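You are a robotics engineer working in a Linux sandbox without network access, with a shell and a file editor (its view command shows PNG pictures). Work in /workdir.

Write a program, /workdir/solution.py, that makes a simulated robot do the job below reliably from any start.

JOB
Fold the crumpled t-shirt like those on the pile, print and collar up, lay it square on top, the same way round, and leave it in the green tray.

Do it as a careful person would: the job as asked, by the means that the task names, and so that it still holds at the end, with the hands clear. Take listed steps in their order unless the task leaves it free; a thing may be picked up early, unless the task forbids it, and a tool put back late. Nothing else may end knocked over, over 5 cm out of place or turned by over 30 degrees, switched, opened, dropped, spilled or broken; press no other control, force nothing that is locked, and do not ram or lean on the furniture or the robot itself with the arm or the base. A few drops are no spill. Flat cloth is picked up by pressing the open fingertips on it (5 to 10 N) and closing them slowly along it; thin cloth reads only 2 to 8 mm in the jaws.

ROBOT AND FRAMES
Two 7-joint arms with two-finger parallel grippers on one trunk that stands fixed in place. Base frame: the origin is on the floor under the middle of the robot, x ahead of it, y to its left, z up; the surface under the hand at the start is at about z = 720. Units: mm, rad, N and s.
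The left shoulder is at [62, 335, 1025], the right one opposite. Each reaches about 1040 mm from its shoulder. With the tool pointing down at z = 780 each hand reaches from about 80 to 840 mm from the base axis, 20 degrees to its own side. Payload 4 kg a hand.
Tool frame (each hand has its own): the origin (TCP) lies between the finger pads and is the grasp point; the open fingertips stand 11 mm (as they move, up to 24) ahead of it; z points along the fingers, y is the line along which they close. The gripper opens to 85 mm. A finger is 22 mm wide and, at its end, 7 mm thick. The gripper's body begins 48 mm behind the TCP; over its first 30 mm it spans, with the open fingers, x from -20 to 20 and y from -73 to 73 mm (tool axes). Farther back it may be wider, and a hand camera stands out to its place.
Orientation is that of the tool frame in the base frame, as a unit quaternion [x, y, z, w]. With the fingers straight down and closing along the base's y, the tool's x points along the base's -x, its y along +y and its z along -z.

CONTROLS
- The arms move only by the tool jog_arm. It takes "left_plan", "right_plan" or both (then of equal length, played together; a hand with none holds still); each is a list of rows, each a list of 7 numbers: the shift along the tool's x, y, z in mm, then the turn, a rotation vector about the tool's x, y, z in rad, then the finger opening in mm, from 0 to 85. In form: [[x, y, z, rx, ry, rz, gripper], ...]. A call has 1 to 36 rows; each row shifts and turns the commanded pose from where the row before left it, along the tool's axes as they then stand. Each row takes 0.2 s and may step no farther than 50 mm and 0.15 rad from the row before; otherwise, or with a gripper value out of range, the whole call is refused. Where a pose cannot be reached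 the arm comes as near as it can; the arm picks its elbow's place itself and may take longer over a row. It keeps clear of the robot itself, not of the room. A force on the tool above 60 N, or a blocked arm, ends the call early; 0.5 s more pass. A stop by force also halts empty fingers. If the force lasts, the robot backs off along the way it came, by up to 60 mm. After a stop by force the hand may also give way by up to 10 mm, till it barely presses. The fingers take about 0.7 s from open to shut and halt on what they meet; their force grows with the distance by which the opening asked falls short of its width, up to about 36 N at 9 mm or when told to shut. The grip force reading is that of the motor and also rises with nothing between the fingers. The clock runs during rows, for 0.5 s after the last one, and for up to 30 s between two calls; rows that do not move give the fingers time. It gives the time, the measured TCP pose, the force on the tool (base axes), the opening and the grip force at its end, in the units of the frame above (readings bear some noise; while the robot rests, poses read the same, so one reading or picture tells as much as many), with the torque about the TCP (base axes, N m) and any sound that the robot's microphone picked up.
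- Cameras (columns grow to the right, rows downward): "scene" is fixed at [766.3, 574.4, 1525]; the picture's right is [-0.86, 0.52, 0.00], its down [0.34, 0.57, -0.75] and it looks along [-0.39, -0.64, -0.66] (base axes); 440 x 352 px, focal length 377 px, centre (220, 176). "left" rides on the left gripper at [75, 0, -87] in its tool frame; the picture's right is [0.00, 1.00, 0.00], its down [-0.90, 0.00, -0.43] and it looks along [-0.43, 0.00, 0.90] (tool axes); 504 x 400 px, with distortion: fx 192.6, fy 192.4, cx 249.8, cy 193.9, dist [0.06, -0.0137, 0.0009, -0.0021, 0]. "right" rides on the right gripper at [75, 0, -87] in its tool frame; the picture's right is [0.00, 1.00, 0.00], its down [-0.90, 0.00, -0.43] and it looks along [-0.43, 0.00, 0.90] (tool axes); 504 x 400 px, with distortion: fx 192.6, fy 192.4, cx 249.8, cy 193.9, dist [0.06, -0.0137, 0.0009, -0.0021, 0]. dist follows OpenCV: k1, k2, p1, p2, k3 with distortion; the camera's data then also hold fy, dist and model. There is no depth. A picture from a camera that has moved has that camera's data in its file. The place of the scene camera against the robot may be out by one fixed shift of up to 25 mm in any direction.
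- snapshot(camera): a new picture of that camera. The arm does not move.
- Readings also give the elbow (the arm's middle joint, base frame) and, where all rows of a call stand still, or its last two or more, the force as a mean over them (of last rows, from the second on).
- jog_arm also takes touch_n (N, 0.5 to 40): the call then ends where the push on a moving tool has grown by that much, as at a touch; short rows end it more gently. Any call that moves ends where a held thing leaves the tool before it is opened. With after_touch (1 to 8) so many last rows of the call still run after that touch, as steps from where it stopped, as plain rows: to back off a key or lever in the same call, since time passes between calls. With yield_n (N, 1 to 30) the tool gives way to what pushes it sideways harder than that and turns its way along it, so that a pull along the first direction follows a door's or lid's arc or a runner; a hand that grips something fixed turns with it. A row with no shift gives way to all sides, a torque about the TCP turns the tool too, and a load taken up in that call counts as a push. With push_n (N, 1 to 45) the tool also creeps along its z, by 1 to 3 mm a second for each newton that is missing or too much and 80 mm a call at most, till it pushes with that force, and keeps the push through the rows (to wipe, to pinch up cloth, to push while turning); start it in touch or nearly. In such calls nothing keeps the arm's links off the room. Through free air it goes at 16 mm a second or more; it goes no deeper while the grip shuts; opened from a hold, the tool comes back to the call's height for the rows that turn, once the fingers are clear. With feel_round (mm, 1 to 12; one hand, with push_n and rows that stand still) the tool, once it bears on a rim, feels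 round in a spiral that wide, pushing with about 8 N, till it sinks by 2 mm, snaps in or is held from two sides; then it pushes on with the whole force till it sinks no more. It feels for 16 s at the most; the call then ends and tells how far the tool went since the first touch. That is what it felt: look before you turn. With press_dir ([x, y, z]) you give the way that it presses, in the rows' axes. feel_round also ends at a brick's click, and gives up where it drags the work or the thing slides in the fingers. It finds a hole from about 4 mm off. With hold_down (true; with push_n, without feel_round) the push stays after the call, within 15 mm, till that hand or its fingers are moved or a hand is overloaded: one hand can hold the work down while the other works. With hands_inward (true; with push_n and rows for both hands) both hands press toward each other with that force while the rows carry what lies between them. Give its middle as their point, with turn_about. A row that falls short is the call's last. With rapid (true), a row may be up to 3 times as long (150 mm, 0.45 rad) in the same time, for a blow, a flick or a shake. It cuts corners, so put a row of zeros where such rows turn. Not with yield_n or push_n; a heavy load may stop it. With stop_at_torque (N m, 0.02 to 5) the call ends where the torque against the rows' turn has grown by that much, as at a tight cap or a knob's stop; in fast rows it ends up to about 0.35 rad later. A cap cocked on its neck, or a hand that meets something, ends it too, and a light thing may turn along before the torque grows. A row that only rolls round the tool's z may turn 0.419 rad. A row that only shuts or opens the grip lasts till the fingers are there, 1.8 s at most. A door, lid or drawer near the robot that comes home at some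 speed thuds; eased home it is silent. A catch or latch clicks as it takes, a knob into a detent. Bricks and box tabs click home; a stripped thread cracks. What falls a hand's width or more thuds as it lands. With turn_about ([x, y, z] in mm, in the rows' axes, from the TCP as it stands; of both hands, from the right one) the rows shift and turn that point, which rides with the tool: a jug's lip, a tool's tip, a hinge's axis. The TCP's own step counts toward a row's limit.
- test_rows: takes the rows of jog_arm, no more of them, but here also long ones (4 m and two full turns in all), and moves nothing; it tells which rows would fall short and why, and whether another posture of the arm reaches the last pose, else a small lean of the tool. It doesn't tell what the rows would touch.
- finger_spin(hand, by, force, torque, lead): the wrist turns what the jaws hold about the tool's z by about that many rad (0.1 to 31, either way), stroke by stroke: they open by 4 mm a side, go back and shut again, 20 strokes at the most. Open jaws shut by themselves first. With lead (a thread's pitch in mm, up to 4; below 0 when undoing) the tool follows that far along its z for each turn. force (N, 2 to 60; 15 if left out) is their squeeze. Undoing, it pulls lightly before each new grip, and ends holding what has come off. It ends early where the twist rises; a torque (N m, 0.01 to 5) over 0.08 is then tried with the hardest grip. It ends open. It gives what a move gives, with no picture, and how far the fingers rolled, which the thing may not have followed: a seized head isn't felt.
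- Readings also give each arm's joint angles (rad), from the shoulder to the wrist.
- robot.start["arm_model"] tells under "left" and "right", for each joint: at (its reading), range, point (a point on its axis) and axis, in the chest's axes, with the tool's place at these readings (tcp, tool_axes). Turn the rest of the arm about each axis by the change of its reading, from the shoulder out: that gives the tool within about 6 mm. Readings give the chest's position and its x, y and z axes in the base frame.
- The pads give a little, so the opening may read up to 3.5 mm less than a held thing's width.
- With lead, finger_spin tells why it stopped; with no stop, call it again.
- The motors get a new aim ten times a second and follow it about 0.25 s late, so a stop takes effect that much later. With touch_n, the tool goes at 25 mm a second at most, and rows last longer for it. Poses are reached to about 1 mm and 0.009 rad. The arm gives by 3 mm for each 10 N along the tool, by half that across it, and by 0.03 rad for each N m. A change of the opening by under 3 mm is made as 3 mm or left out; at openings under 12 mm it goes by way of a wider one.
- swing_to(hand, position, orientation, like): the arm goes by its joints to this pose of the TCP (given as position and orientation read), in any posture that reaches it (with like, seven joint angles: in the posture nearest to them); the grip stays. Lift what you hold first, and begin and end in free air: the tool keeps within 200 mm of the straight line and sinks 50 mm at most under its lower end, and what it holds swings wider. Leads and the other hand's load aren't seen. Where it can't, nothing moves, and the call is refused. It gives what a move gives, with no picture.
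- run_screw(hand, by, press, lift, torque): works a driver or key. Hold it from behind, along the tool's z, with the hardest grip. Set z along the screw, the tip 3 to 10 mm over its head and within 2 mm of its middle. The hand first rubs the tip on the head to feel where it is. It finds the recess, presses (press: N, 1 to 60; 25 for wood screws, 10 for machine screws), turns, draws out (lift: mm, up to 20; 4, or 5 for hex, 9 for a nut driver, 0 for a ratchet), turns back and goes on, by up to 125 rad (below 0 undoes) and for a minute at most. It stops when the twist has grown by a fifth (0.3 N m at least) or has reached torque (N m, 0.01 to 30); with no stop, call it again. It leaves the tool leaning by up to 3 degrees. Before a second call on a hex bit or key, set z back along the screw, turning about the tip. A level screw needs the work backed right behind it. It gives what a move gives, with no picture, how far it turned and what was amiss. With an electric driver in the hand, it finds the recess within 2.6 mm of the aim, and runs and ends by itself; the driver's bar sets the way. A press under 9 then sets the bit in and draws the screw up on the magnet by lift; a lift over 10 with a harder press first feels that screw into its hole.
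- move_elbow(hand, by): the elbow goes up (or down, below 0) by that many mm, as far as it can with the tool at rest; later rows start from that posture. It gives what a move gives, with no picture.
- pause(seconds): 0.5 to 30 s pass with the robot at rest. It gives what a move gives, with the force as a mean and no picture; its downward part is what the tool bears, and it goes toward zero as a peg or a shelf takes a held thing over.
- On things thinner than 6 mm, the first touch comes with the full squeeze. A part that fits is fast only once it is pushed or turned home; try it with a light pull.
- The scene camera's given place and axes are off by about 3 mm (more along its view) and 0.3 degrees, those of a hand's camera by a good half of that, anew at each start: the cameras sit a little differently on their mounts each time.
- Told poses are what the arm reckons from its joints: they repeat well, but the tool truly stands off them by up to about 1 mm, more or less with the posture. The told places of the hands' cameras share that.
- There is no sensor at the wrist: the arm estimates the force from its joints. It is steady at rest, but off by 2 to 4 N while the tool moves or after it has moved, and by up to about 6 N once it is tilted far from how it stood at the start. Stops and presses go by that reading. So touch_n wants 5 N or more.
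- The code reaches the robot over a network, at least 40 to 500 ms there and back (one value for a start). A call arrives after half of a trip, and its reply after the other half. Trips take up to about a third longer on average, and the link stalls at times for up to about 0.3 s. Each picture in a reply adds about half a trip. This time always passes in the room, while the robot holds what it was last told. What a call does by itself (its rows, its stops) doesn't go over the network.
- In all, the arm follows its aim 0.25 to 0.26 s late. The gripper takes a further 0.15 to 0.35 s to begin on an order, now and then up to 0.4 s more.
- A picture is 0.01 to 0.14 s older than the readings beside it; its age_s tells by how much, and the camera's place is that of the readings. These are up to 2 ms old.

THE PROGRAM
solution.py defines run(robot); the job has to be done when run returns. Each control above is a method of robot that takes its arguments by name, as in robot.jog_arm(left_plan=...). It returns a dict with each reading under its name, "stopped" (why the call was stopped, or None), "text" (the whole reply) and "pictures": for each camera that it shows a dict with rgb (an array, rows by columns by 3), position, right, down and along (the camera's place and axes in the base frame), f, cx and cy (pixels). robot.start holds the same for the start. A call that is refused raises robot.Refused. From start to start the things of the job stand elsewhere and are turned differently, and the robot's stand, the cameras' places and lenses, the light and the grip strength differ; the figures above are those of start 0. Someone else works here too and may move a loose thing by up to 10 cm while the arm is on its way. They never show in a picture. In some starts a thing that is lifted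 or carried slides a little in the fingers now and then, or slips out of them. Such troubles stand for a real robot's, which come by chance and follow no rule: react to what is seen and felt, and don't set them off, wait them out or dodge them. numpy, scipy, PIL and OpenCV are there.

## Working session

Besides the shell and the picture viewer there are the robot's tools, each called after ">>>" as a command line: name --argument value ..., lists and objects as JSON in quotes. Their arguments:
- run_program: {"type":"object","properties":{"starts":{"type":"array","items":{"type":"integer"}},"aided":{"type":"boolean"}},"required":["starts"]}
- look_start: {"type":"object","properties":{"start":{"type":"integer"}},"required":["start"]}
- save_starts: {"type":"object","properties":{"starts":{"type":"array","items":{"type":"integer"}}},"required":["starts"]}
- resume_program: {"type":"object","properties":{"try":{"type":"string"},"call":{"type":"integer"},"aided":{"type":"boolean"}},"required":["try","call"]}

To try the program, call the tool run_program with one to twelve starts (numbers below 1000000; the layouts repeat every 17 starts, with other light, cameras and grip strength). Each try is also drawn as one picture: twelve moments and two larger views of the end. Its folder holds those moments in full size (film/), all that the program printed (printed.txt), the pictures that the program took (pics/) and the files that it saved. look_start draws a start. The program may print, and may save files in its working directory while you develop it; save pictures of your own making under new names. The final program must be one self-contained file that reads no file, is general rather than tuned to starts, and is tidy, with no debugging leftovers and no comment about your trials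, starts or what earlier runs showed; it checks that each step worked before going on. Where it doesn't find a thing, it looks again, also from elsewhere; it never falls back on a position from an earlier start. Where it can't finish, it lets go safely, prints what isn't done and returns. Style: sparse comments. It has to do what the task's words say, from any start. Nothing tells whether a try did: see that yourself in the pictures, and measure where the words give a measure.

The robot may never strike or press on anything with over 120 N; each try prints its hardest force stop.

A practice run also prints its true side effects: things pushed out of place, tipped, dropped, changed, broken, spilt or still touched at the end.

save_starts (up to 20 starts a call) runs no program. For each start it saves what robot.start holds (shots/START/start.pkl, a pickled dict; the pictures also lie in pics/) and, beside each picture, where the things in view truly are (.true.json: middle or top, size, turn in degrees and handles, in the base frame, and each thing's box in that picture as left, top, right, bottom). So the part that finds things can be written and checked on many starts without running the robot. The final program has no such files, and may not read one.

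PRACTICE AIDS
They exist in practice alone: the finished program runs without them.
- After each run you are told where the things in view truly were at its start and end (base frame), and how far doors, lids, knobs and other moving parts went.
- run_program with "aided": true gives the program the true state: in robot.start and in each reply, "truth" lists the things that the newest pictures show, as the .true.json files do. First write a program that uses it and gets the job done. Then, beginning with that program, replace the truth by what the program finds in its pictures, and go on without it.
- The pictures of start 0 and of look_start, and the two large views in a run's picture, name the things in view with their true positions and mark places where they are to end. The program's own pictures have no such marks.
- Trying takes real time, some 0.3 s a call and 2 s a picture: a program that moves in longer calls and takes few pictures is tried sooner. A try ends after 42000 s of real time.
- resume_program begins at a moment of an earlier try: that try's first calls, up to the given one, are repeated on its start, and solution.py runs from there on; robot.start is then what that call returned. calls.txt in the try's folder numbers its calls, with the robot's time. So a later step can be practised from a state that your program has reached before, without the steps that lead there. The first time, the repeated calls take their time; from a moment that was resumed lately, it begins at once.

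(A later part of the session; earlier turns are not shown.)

View /workdir/w/m0.png

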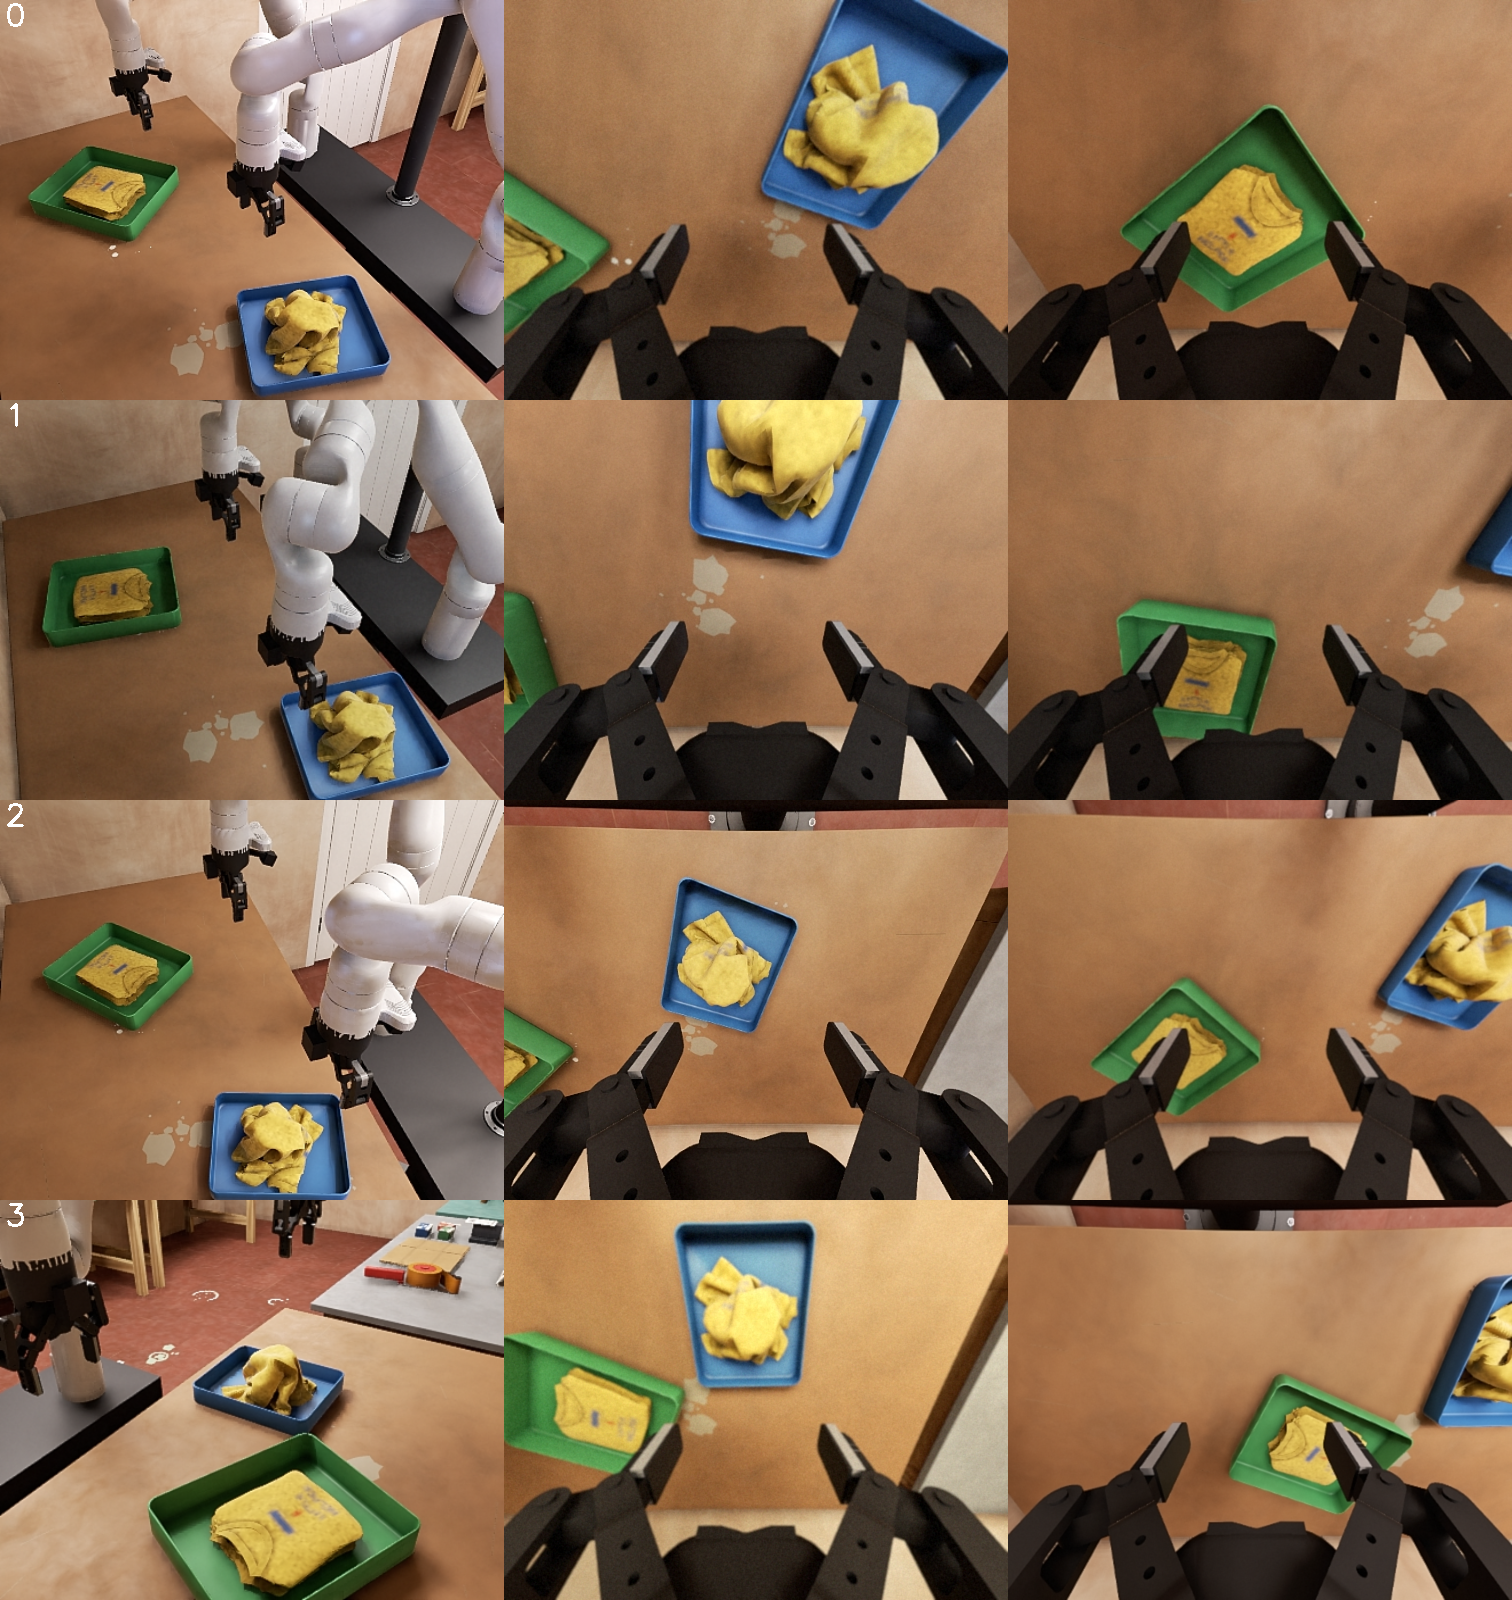

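View /workdir/w/m1.png

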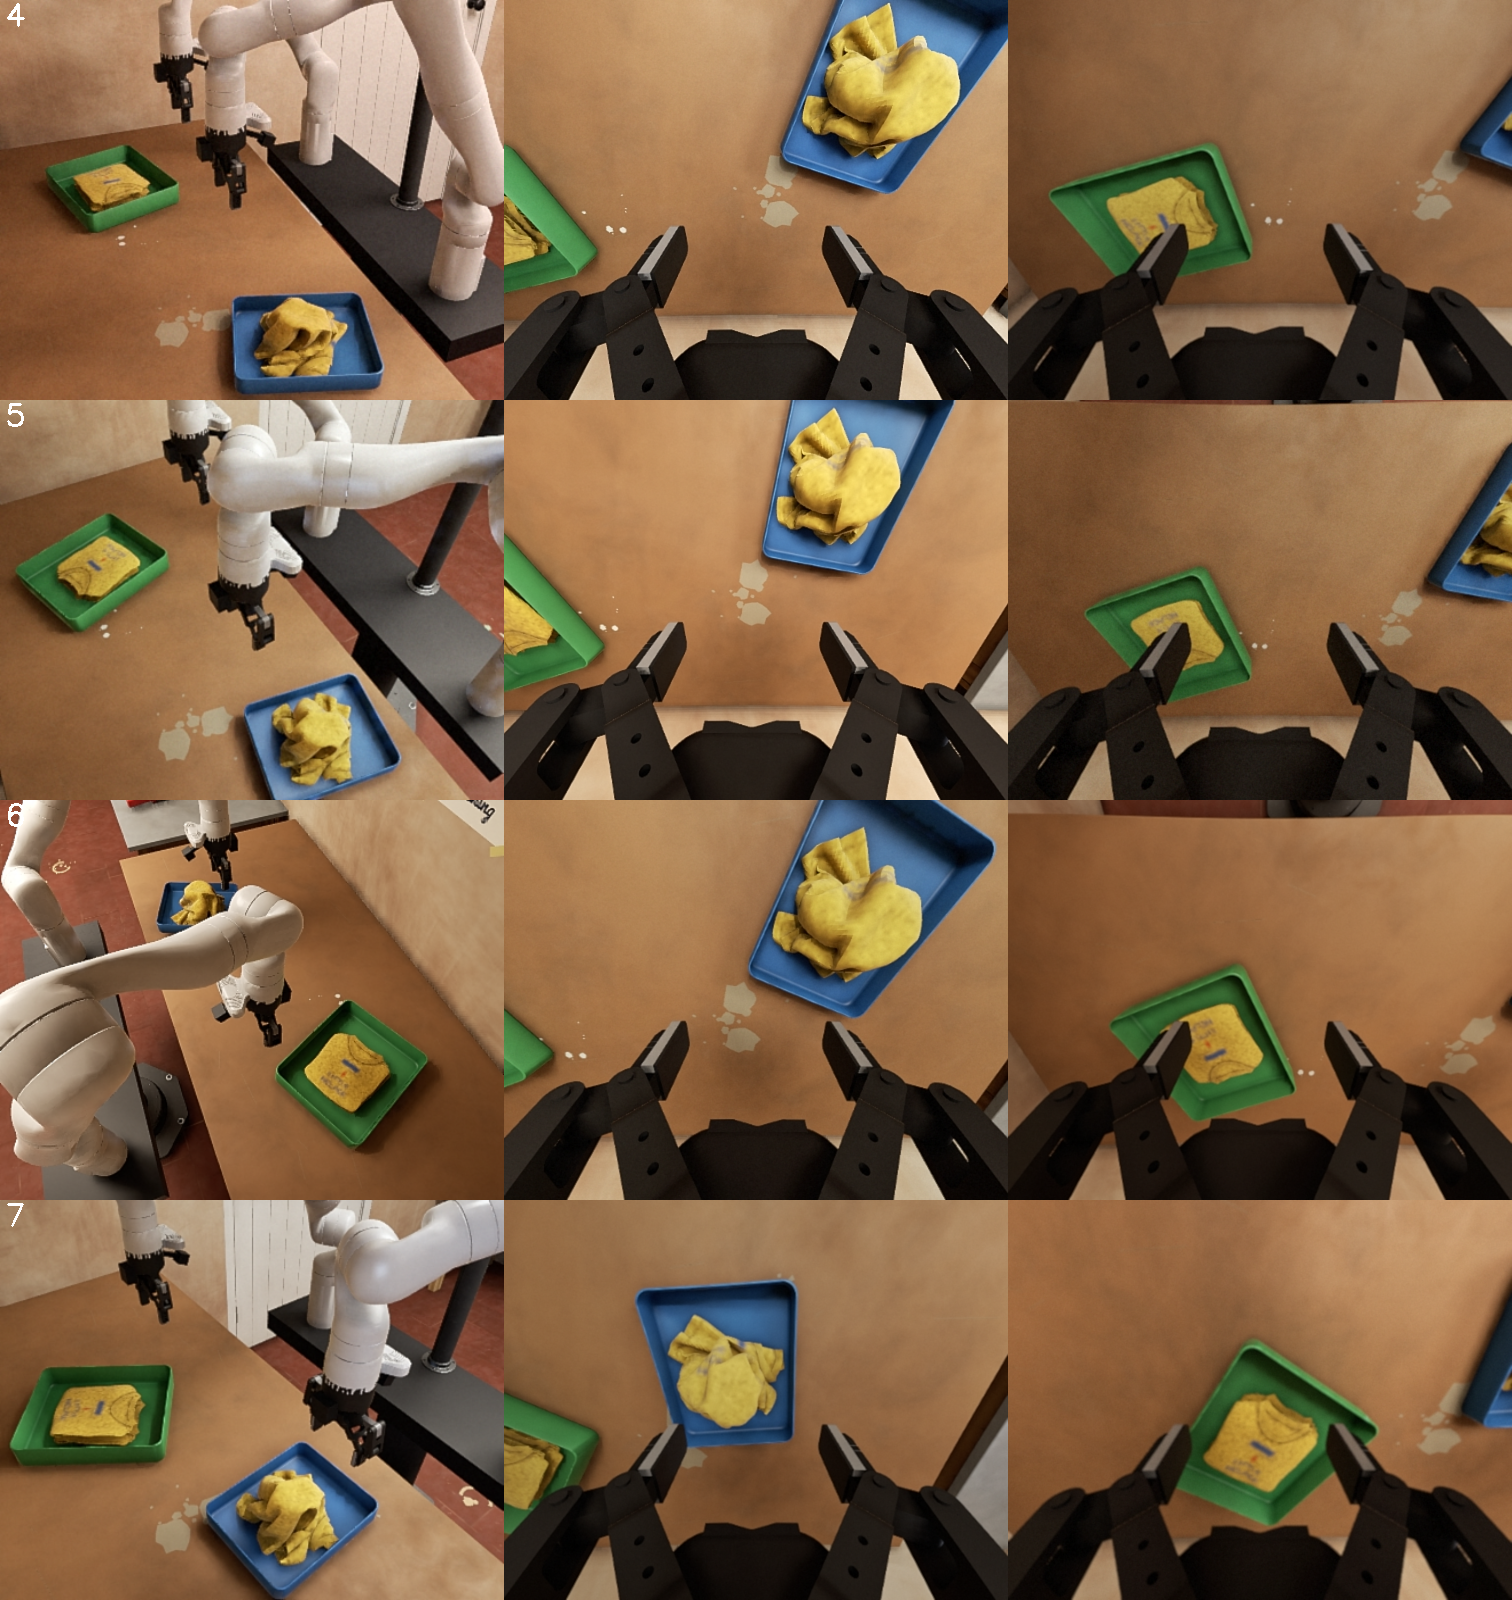

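View /workdir/w/m2.png

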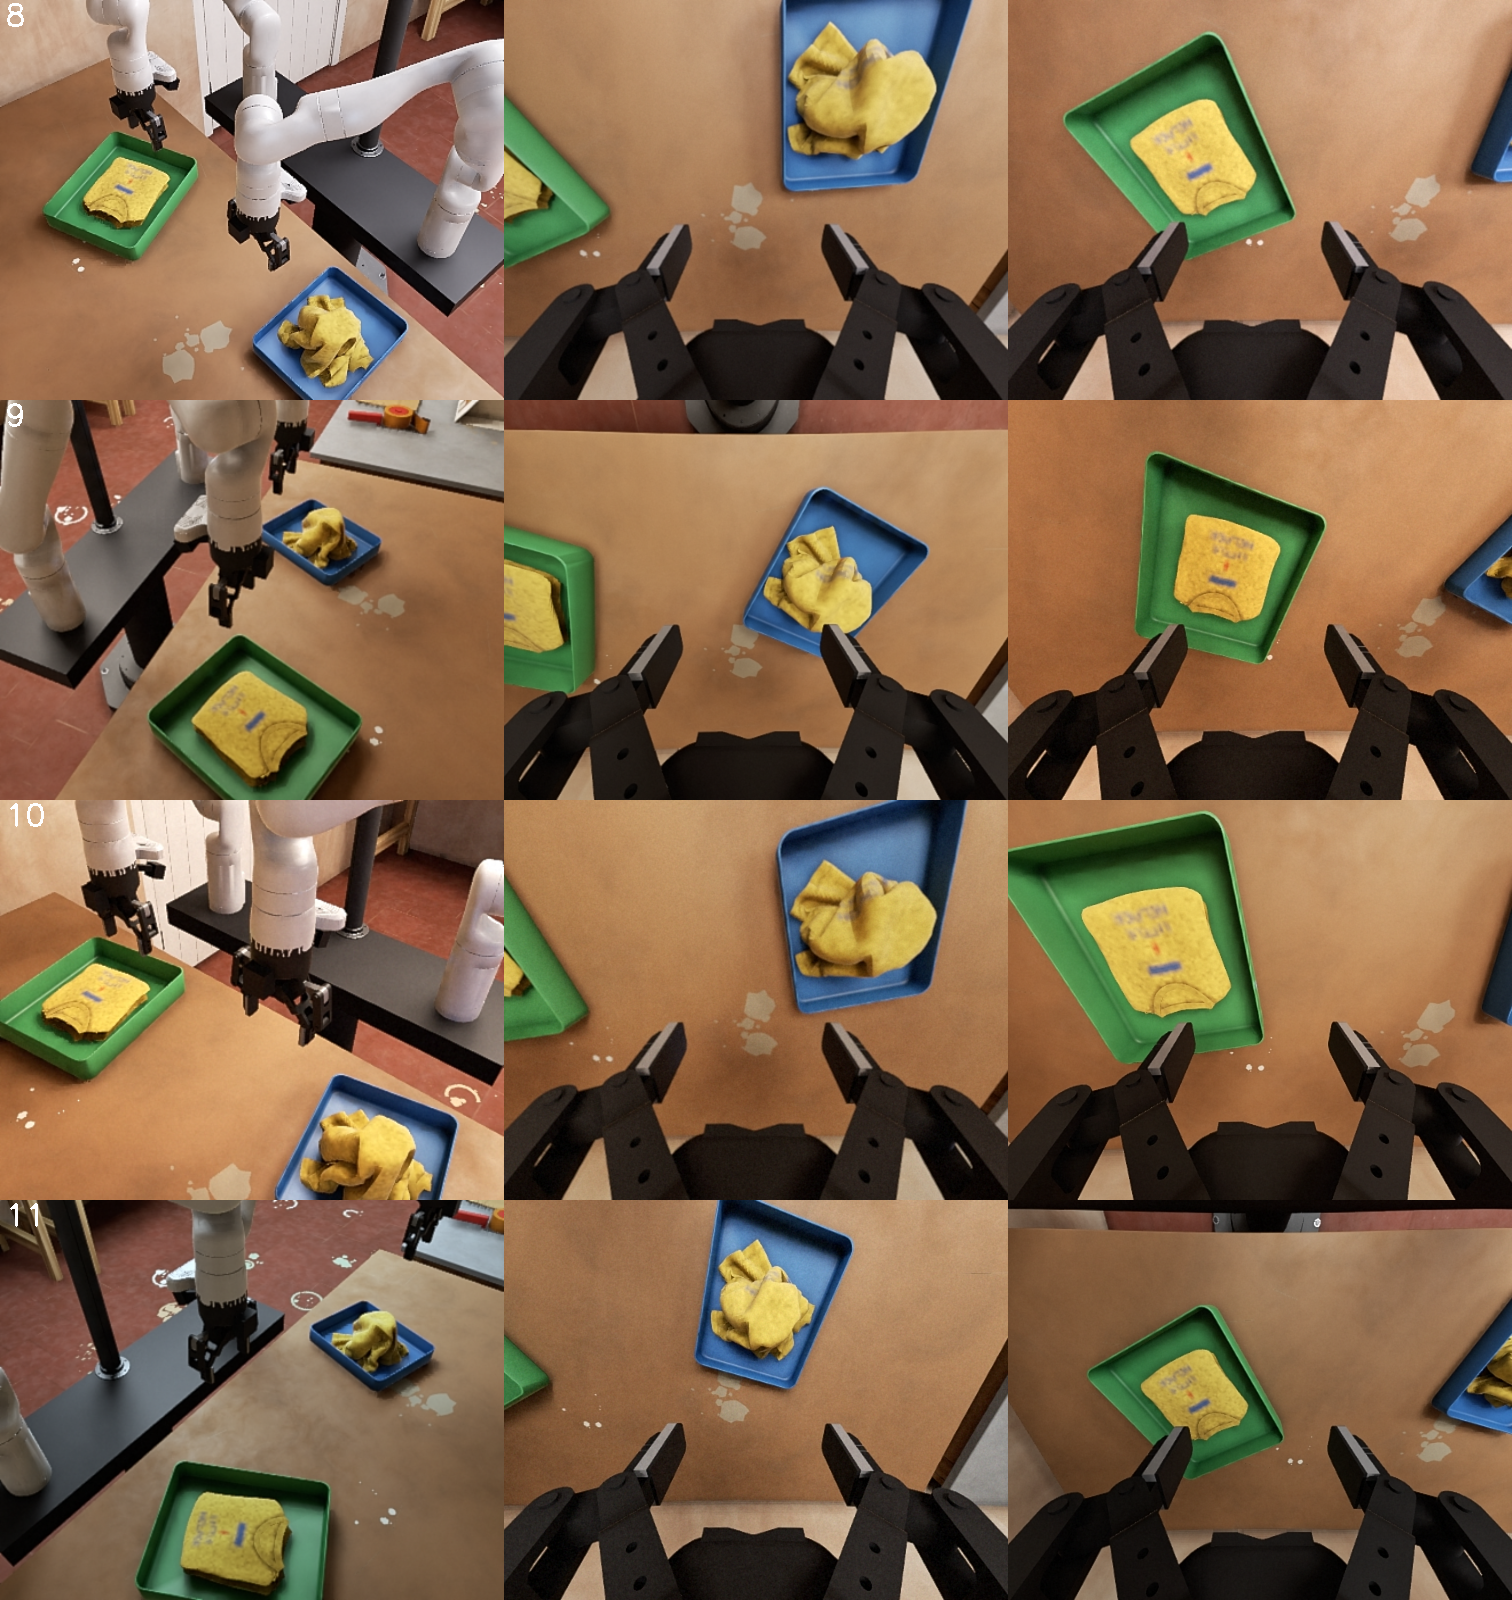

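View /workdir/w/m3.png

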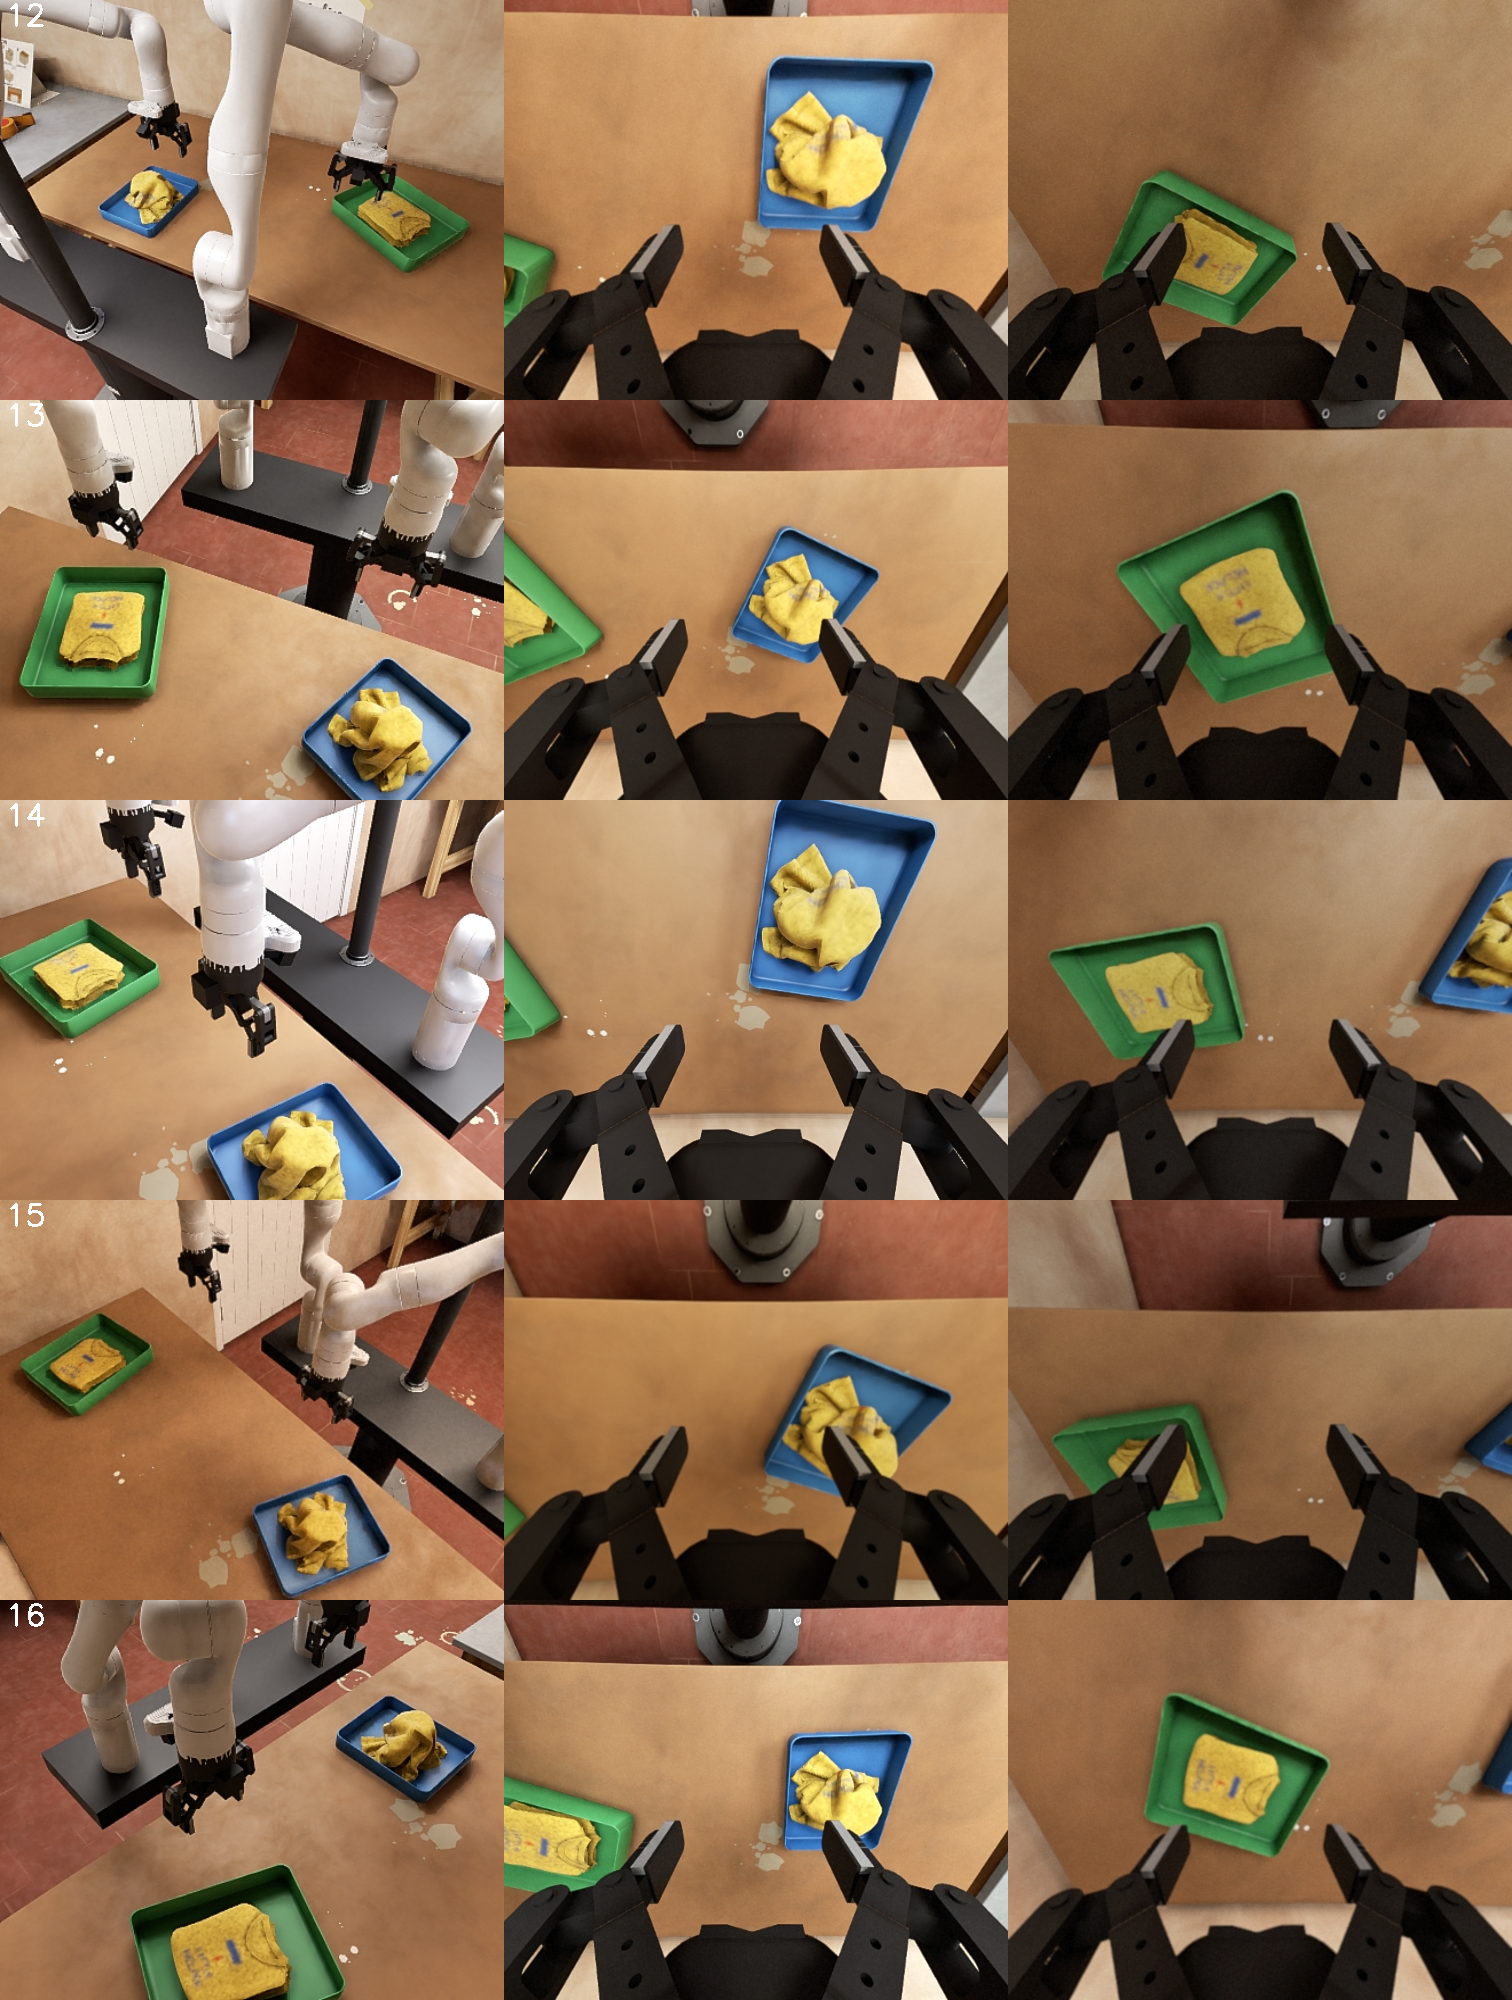

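```bash
cd /workdir; cat > w/lib0.py <<'E'
import time, pickle
import numpy as np, cv2
from scipy.spatial.transform import Rotation as Rot, Slerp

DOWN = np.diag([-1.0, 1.0, -1.0])
def rz(a): return Rot.from_rotvec([0, 0, a]).as_matrix()
def rv(v): return Rot.from_rotvec(v).as_matrix()
def down(yaw=0.0, pitch=0.0, roll=0.0):
    return rz(yaw) @ DOWN @ rv([0, pitch, 0]) @ rv([roll, 0, 0])

class Bot:
    def __init__(s, robot):
        s.r = robot; s.last = robot.start; s.n = 0
        s.g = {h: 85.0 if s.last[h + '_width'] > 80 else (0.0 if s.last[h + '_width'] < 15 else s.last[h + '_width']) for h in ('left', 'right')}
    def pos(s, h): return np.array(s.last[h + '_position'], float)
    def rot(s, h): return Rot.from_quat(s.last[h + '_orientation']).as_matrix()
    def rows(s, h, poses):
        p, R = s.pos(h), s.rot(h); out = []
        for q, Q, g in poses:
            out.append([*(R.T @ (q - p)), *Rot.from_matrix(R.T @ Q).as_rotvec(), g])
            p, R = q, Q
        return [[float(v) for v in r] for r in out]
    def play(s, plans, **kw):
        n = len(next(iter(plans.values())))
        for i in range(0, n, 36):
            t = time.time()
            s.last = s.r.jog_arm(**{h + '_plan': s.rows(h, P[i:i + 36]) for h, P in plans.items()}, **kw)
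            L = s.last
            print('jog', n, 't', L['t'], 'real %.1f' % (time.time() - t), 'stopped', L['stopped'], list(L['pictures']), *[(h, L[h + '_position'], L[h + '_contact_force'], L[h + '_width']) for h in plans])
            if L['stopped']: break
        for h, P in plans.items(): s.g[h] = P[-1][2]
        return s.last
    def go(s, step=40, wait=0, **kw):
        tg = {h: kw.pop(h) for h in ('left', 'right') if h in kw}
        n = 1; full = {}
        for h, t in tg.items():
            q, Q, g = (list(t) + [None, None])[:3]
            q = s.pos(h) if q is None else np.array(q, float); Q = s.rot(h) if Q is None else Q; g = s.g[h] if g is None else g
            w = Rot.from_matrix(s.rot(h).T @ Q).as_rotvec()
            n = max(n, int(np.ceil(np.linalg.norm(q - s.pos(h)) / step)), int(np.ceil(np.linalg.norm(w) / 0.14)))
            full[h] = q, w, g
        plans = {h: [(s.pos(h) + (q - s.pos(h)) * min(1, k / n), s.rot(h) @ rv(w * min(1, k / n)), g) for k in range(1, n + 1 + wait)] for h, (q, w, g) in full.items()}
        return s.play(plans, **kw)
    def snap(s, c, name=None):
        t = time.time()
        L = s.r.snapshot(camera=c)
        print('snap', c, 'real %.1f' % (time.time() - t), [x for x in L.get('truth', {}).get('things', []) if x['name'] == 'yellow t-shirt'] if isinstance(L.get('truth'), dict) else L.get('truth'))
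        return L['pictures'][c]
E
cat w/lib0.py > solution.py; cat >> solution.py <<'E'

def run(robot):
    b = Bot(robot)
    print(robot.start.get('truth'))
    b.go(right=([660,-452,900], down(0,-0.44)), left=([470,206,950], down(0,-0.0)))
    print(b.last['text'])
    b.snap('right'); b.snap('left')
    b.go(left=([432,206,805], down(0), 60))
    b.snap('left')
    b.go(left=(None,None,0), wait=2)
    print(b.last['text'])
    b.go(left=([450,200,1250], down(0)))
    b.snap('left');b.snap('scene')
    b.go(left=([480,-50,1250], down(0)), right=([480,-400,1050], down(np.pi/2,-1.1)))
    b.snap('right');b.snap('scene')
E
```

```text
(no output)
```

>>> run_program --starts '[0]' --aided true

```text
start 0: the program ran to its end; ended at 16 s after 12 calls; force stops 0; side effects: shirt is still touched; picture: runs/002_start0/film.png
truly, at the start (base frame, mm): shirt tray top [645.0, -444.0, 724.0], turned 38.0 degrees; yellow t-shirt middle [432.0, 206.0, 755.0], its own corners (two of the hem, then the upper outer ends) [[421.0, 106.0, 729.0], [464.0, 188.0, 725.0], [523.0, 247.0, 730.0], [333.0, 205.0, 725.0]], the middle of its top edge [435.0, 305.0, 730.0], 22% lying open; folded yellow t-shirt middle [646.0, -452.0, 754.0], turned 39.0 degrees; folded yellow t-shirt middle [654.0, -445.0, 734.0], turned 37.0 degrees; green tray middle [645.0, -444.0, 750.0], turned 38.0 degrees; washing basket middle [426.0, 208.0, 742.0], turned -111.0 degrees
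truly, at the end (base frame, mm): shirt tray top [645.0, -444.0, 724.0], turned 38.0 degrees; yellow t-shirt middle [464.0, 128.0, 1113.0], its own corners (two of the hem, then the upper outer ends) [[459.0, 77.0, 1079.0], [544.0, 140.0, 1104.0], [487.0, 189.0, 986.0], [428.0, 69.0, 995.0]], the middle of its top edge [391.0, 105.0, 1016.0], 15% lying open; folded yellow t-shirt middle [646.0, -452.0, 754.0], turned 39.0 degrees; folded yellow t-shirt middle [654.0, -445.0, 734.0], turned 37.0 degrees; green tray middle [645.0, -444.0, 750.0], turned 38.0 degrees
2.0], [414.0, 128.0, 997.0]], 'lies_open': 0.15, 'neck': [371.0, 176.0, 1017.0]}, {'name': 'folded yellow t-shirt', 'centre': [646.0, -452.0, 754.0], 'size': [180.0, 199.0, 20.0], 'yaw': 39.0, 'tilt': 0, 'foot_top_z': [744.0, 765.0]}, {'name': 'folded yellow t-shirt', 'centre': [654.0, -445.0, 734.0], 'size': [180.0, 199.0, 20.0], 'yaw': 37.0, 'tilt': 0, 'foot_top_z': [721.0, 746.0]}, {'name': 'green tray', 'centre': [645.0, -444.0, 750.0], 'size': [270.0, 320.0, 60.0], 'yaw': 38.0, 'tilt': 0, 'foot_top_z': [720.0, 780.0]}]
jog 12 t 15.9 real 74.3 stopped None [] ('left', [458.0, 127.8, 1252.4], [0.0, -1.7, -1.2], 4.4) ('right', [600.2, -435.2, 949.7], [0.5, -1.1, 0.4], 85.1)
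snap right real 4.4 [{'name': 'shirt tray', 'top': [645.0, -444.0, 724.0], 'size': [264.0, 314.0], 'yaw': 38.0}, {'name': 'yellow t-shirt', 'centre': [461.0, 122.0, 1114.0], 'corners': [[467.0, 200.0, 994.0], [375.0, 114.0, 1015.0], [420.0, 24.0, 1082.0], [563.0, 118.0, 1158.0]], 'top_z': 1253.0, 'own_corners': [[459.0, 71.0, 1081.0], [544.0, 137.0, 1103.0], [483.0, 170.0, 982.0], [420.0, 50.0, 1001.0]], 'lies_open': 0.14, 'neck': [379.0, 97.0, 1020.0]}, {'name': 'folded yellow t-shirt', 'centre': [646.0, -452.0, 754.0], 'size': [180.0, 199.0, 20.0], 'yaw': 39.0, 'tilt': 0, 'foot_top_z': [744.0, 765.0]}, {'name': 'folded yellow t-shirt', 'centre': [654.0, -445.0, 734.0], 'size': [180.0, 199.0, 20.0], 'yaw': 37.0, 'tilt': 0, 'foot_top_z': [721.0, 746.0]}, {'name': 'green tray', 'centre': [645.0, -444.0, 750.0], 'size': [270.0, 320.0, 60.0], 'yaw': 38.0, 'tilt': 0, 'foot_top_z': [720.0, 780.0]}]
snap scene real 4.7 [{'name': 'shirt tray', 'top': [645.0, -444.0, 724.0], 'size': [264.0, 314.0], 'yaw': 38.0}, {'name': 'yellow t-shirt', 'centre': [463.0, 127.0, 1113.0], 'corners': [[453.0, 210.0, 1010.0], [386.0, 110.0, 1015.0], [423.0, 34.0, 1075.0], [564.0, 130.0, 1152.0]], 'top_z': 1253.0, 'own_corners': [[459.0, 76.0, 1080.0], [545.0, 141.0, 1104.0], [484.0, 184.0, 985.0], [429.0, 66.0, 996.0]], 'lies_open': 0.14, 'neck': [391.0, 102.0, 1016.0]}, {'name': 'folded yellow t-shirt', 'centre': [646.0, -452.0, 754.0], 'size': [180.0, 199.0, 20.0], 'yaw': 39.0, 'tilt': 0, 'foot_top_z': [744.0, 765.0]}, {'name': 'folded yellow t-shirt', 'centre': [654.0, -445.0, 734.0], 'size': [180.0, 199.0, 20.0], 'yaw': 37.0, 'tilt': 0, 'foot_top_z': [721.0, 746.0]}, {'name': 'green tray', 'centre': [645.0, -444.0, 750.0], 'size': [270.0, 320.0, 60.0], 'yaw': 38.0, 'tilt': 0, 'foot_top_z': [720.0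, 780.0]}]
```

```bash
cd /workdir; ls -R runs; cut -c1-330 runs/002_start0/printed.txt; cat runs/002_start0/calls.txt | cut -c1-200
```

```text
runs:
002_start0

runs/002_start0:
calls.txt
film
film.png
pics
printed.txt
solution.py

runs/002_start0/film:
00_0s.png
01_0s.png
02_9s.png
03_9s.png
04_9s.png
05_13s.png
06_13s.png
07_16s.png
08_16s.png
09_16s.png
10_16s.png
11_16s.png

runs/002_start0/pics:
000_left.json
000_left.png
000_right.json
000_right.png
000_scene.json
000_scene.png
002_right.json
002_right.png
003_left.json
003_left.png
005_left.json
005_left.png
009_left.json
009_left.png
010_scene.json
010_scene.png
012_right.json
012_right.png
013_scene.json
013_scene.png
[{'name': 'shirt tray', 'top': [645.0, -444.0, 724.0], 'size': [264.0, 314.0], 'yaw': 38.0}, {'name': 'yellow t-shirt', 'centre': [432.0, 206.0, 755.0], 'corners': [[427.0, 309.0, 726.0], [319.0, 203.0, 730.0], [454.0, 100.0, 726.0], [528.0, 236.0, 731.0]], 'top_z': 830.0, 'own_corners': [[421.0, 106.0, 729.0], [464.0, 188.0, 72
jog 4 t 1.4 real 3.9 stopped None [] ('left', [469.2, 206.3, 950.3], [-0.6, 0.0, -2.2], 85.1) ('right', [660.0, -451.9, 900.2], [-0.8, -0.6, 1.7], 85.1)
t: 1.4
left_position: [469.2, 206.3, 950.3]
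left_orientation: [0.0, 1.0, -0.002, 0.001]
left_contact_force: [-0.6, 0.0, -2.2]
left_moment: [0.13, -0.03, -0.02]
left_width: 85.1
left_grip_force: 0.1
left_joint angles: [0.03, 0.405, -0.361, 1.705, 0.157, 1.058, 2.7]
left_elbow: [222.9, 331.0, 1412.8]
right_position: [660.0, -451.9, 900.2]
right_orientation: [0.001, 0.976, 0.0, 0.217]
right_contact_force: [-0.8, -0.6, 1.7]
right_moment: [0.01, -0.03, 0.08]
right_width: 85.1
right_grip_force: 0.1
right_joint angles: [0.161, 0.661, 0.667, 1.653, -0.895, 0.688, -2.189]
right_elbow: [319.0, -295.1, 1353.9]
left joints allow a turn about the tool's z of: [1.396, -6.283]
right joints allow a turn about the tool's z of: [1.047, -6.283]
chest position: [0.1, 0.0, 1024.8]
chest axes: [[1.0, 0.0, -0.0001], [0.0, 1.0, 0.0], [0.0001, 0.0, 1.0]]
snap right real 1.2 [{'name': 'shirt tray', 'top': [645.0, -444.0, 724.0], 'size': [264.0, 314.0], 'yaw': 38.0}, {'name': 'yellow t-shirt', 'centre': [432.0, 206.0, 755.0], 'corners': [[427.0, 309.0, 726.0], [319.0, 203.0, 730.0], [454.0, 100.0, 726.0], [528.0, 236.0, 731.0]], 'top_z': 830.0, 'own_corners': [[421.0, 106.0, 729.0
snap left real 1.4 [{'name': 'shirt tray', 'top': [645.0, -444.0, 724.0], 'size': [264.0, 314.0], 'yaw': 38.0}, {'name': 'yellow t-shirt', 'centre': [432.0, 206.0, 755.0], 'corners': [[427.0, 309.0, 726.0], [319.0, 203.0, 730.0], [454.0, 100.0, 726.0], [528.0, 236.0, 731.0]], 'top_z': 830.0, 'own_corners': [[421.0, 106.0, 729.0]
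jog 4 t 3.1 real 10.6 stopped None [] ('left', [431.3, 206.3, 804.2], [-0.8, -0.5, 0.4], 60.3)
snap left real 2.8 [{'name': 'shirt tray', 'top': [645.0, -444.0, 724.0], 'size': [264.0, 314.0], 'yaw': 38.0}, {'name': 'yellow t-shirt', 'centre': [430.0, 206.0, 750.0], 'corners': [[427.0, 308.0, 726.0], [319.0, 203.0, 730.0], [453.0, 100.0, 726.0], [528.0, 236.0, 732.0]], 'top_z': 808.0, 'own_corners': [[421.0, 106.0, 729.0]
jog 3 t 9.3 real 128.1 stopped None [] ('left', [432.0, 206.5, 805.0], [-0.1, -0.7, -0.1], 4.4)
t: 9.3
left_position: [432.0, 206.5, 805.0]
left_orientation: [0.001, 1.0, 0.001, -0.001]
left_contact_force: [-0.1, -0.7, -0.1]
left_mean force: [-0.16, -0.65, -0.11]
left_moment: [0.09, 0.05, 0.06]
left_width: 4.4
left_grip_force: 10.9
left_joint angles: [0.126, 0.586, -0.271, 2.007, 0.274, 0.583, 2.56]
left_elbow: [290.1, 306.9, 1375.8]
right_position: [659.7, -452.0, 900.4]
right_orientation: [0.002, 0.976, 0.0, 0.219]
right_contact_force: [-0.7, -0.4, 1.6]
right_mean force: [-0.72, -0.34, 1.7]
right_moment: [-0.03, -0.04, 0.08]
right_width: 85.1
right_grip_force: 0.0
right_joint angles: [0.159, 0.66, 0.665, 1.658, -0.901, 0.681, -2.183]
right_elbow: [319.0, -295.0, 1355.2]
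left joints allow a turn about the tool's z of: [1.396, -6.283]
chest position: [0.1, 0.0, 1024.8]
chest axes: [[1.0, 0.0, 0.0], [0.0, 1.0, 0.0], [0.0, 0.0, 1.0]]
jog 12 t 13.0 real 49.9 stopped None [] ('left', [451.1, 198.9, 1250.3], [-2.4, 0.1, -1.7], 4.4)
snap left real 4.8 [{'name': 'shirt tray', 'top': [645.0, -444.0, 724.0], 'size': [264.0, 314.0], 'yaw': 38.0}, {'name': 'yellow t-shirt', 'centre': [453.0, 196.0, 1112.0], 'corners': [[465.0, 278.0, 994.0], [367.0, 193.0, 1013.0], [406.0, 101.0, 1080.0], [556.0, 190.0, 1156.0]], 'top_z': 1251.0, 'own_corners': [[450.0, 144.0, 1
snap scene real 5.6 [{'name': 'shirt tray', 'top': [645.0, -444.0, 724.0], 'size': [264.0, 314.0], 'yaw': 38.0}, {'name': 'yellow t-shirt', 'centre': [454.0, 196.0, 1112.0], 'corners': [[464.0, 278.0, 994.0], [368.0, 194.0, 1013.0], [413.0, 99.0, 1077.0], [556.0, 191.0, 1156.0]], 'top_z': 1251.0, 'own_corners': [[450.0, 145.0, 1
jog 12 t 15.9 real 74.3 stopped None [] ('left', [458.0, 127.8, 1252.4], [0.0, -1.7, -1.2], 4.4) ('right', [600.2, -435.2, 949.7], [0.5, -1.1, 0.4], 85.1)
snap right real 4.4 [{'name': 'shirt tray', 'top': [645.0, -444.0, 724.0], 'size': [264.0, 314.0], 'yaw': 38.0}, {'name': 'yellow t-shirt', 'centre': [461.0, 122.0, 1114.0], 'corners': [[467.0, 200.0, 994.0], [375.0, 114.0, 1015.0], [420.0, 24.0, 1082.0], [563.0, 118.0, 1158.0]], 'top_z': 1253.0, 'own_corners': [[459.0, 71.0, 10
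snap scene real 4.7 [{'name': 'shirt tray', 'top': [645.0, -444.0, 724.0], 'size': [264.0, 314.0], 'yaw': 38.0}, {'name': 'yellow t-shirt', 'centre': [463.0, 127.0, 1113.0], 'corners': [[453.0, 210.0, 1010.0], [386.0, 110.0, 1015.0], [423.0, 34.0, 1075.0], [564.0, 130.0, 1152.0]], 'top_z': 1253.0, 'own_corners': [[459.0, 76.0, 1
1 1.4 s jog_arm
2 1.5 s snapshot
3 1.6 s snapshot
4 3.1 s jog_arm
5 3.2 s snapshot
6 9.3 s jog_arm
7 13.0 s jog_arm
8 13.1 s snapshot
9 13.3 s snapshot
10 15.9 s jog_arm
11 16.0 s snapshot
12 16.1 s snapshot
```

View /workdir/runs/002_start0/film.png

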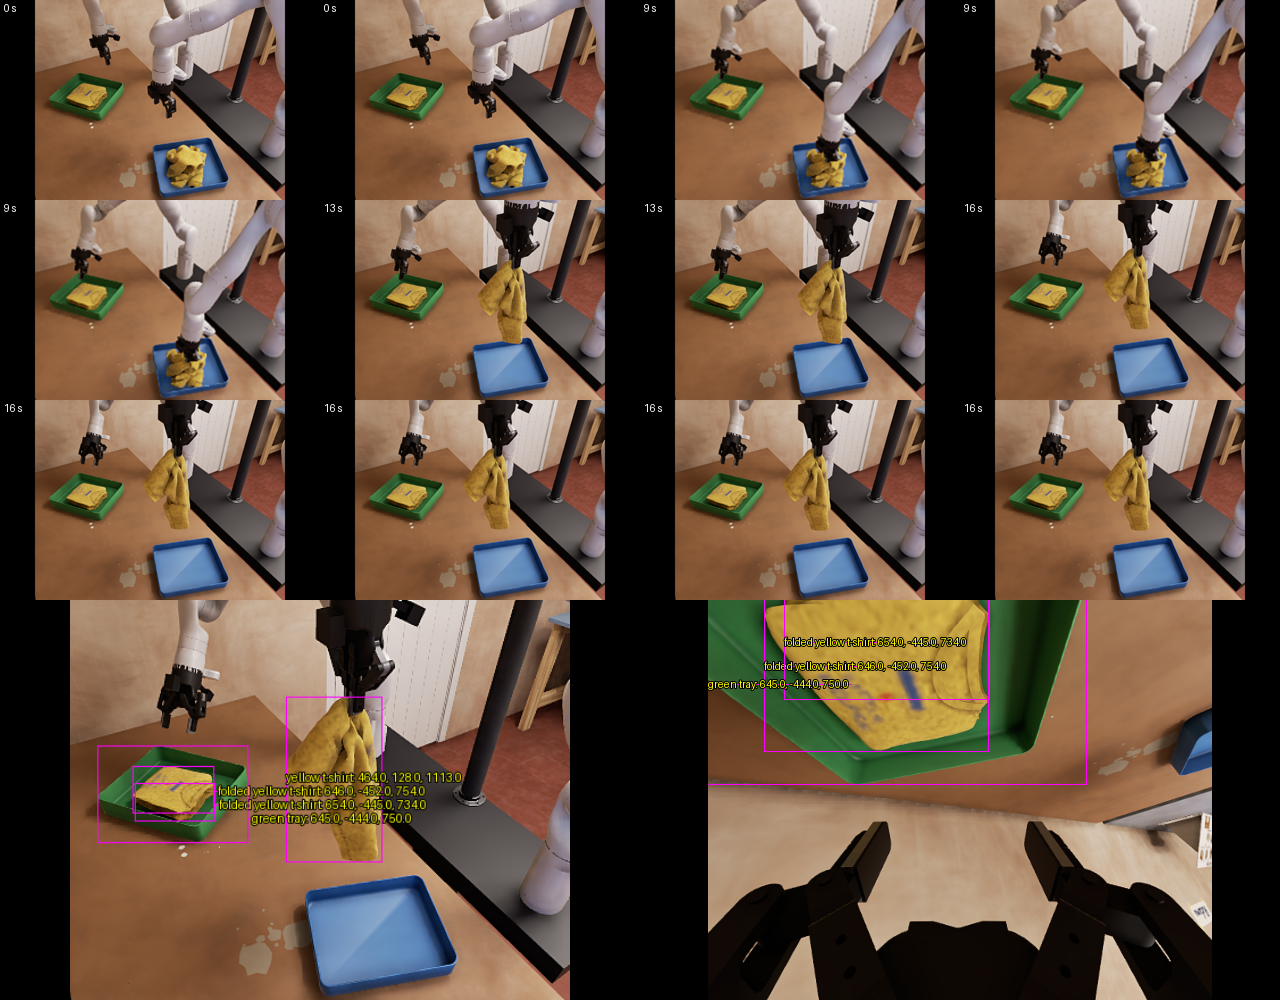

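```bash
cd /workdir; cat runs/002_start0/pics/012_right.json; cat > w/m.py <<'E'
import sys,cv2,numpy as np
# usage: m.py out cols scale files...
out,cols,sc=sys.argv[1],int(sys.argv[2]),float(sys.argv[3])
ims=[]
for f in sys.argv[4:]:
    im=cv2.imread(f); 
    im=cv2.resize(im,(int(504*sc),int(400*sc)),interpolation=cv2.INTER_CUBIC if sc>1 else cv2.INTER_AREA)
    cv2.putText(im,f.split('/')[-1][:-4],(3,14),0,0.45,(255,255,255),1); ims.append(im)
while len(ims)%cols: ims.append(ims[0]*0)
cv2.imwrite(out,np.vstack([np.hstack(ims[i:i+cols]) for i in range(0,len(ims),cols)]))
E
python3 w/m.py w/a.png 2 1.5 runs/002_start0/pics/{002_right,003_left,005_left,009_left}.png
```

```text
{"position": [503.5, -494.1, 974.3], "right": [-0.4916, 0.8617, 0.1253], "down": [0.4559, 0.1322, 0.8801], "along": [0.7419, 0.4898, -0.4579], "f": 192.6, "cx": 249.8, "cy": 193.9, "fy": 192.4, "dist": [0.06, -0.0137, 0.0009, -0.0021, 0], "model": "radial", "age_s": 0.019}
```

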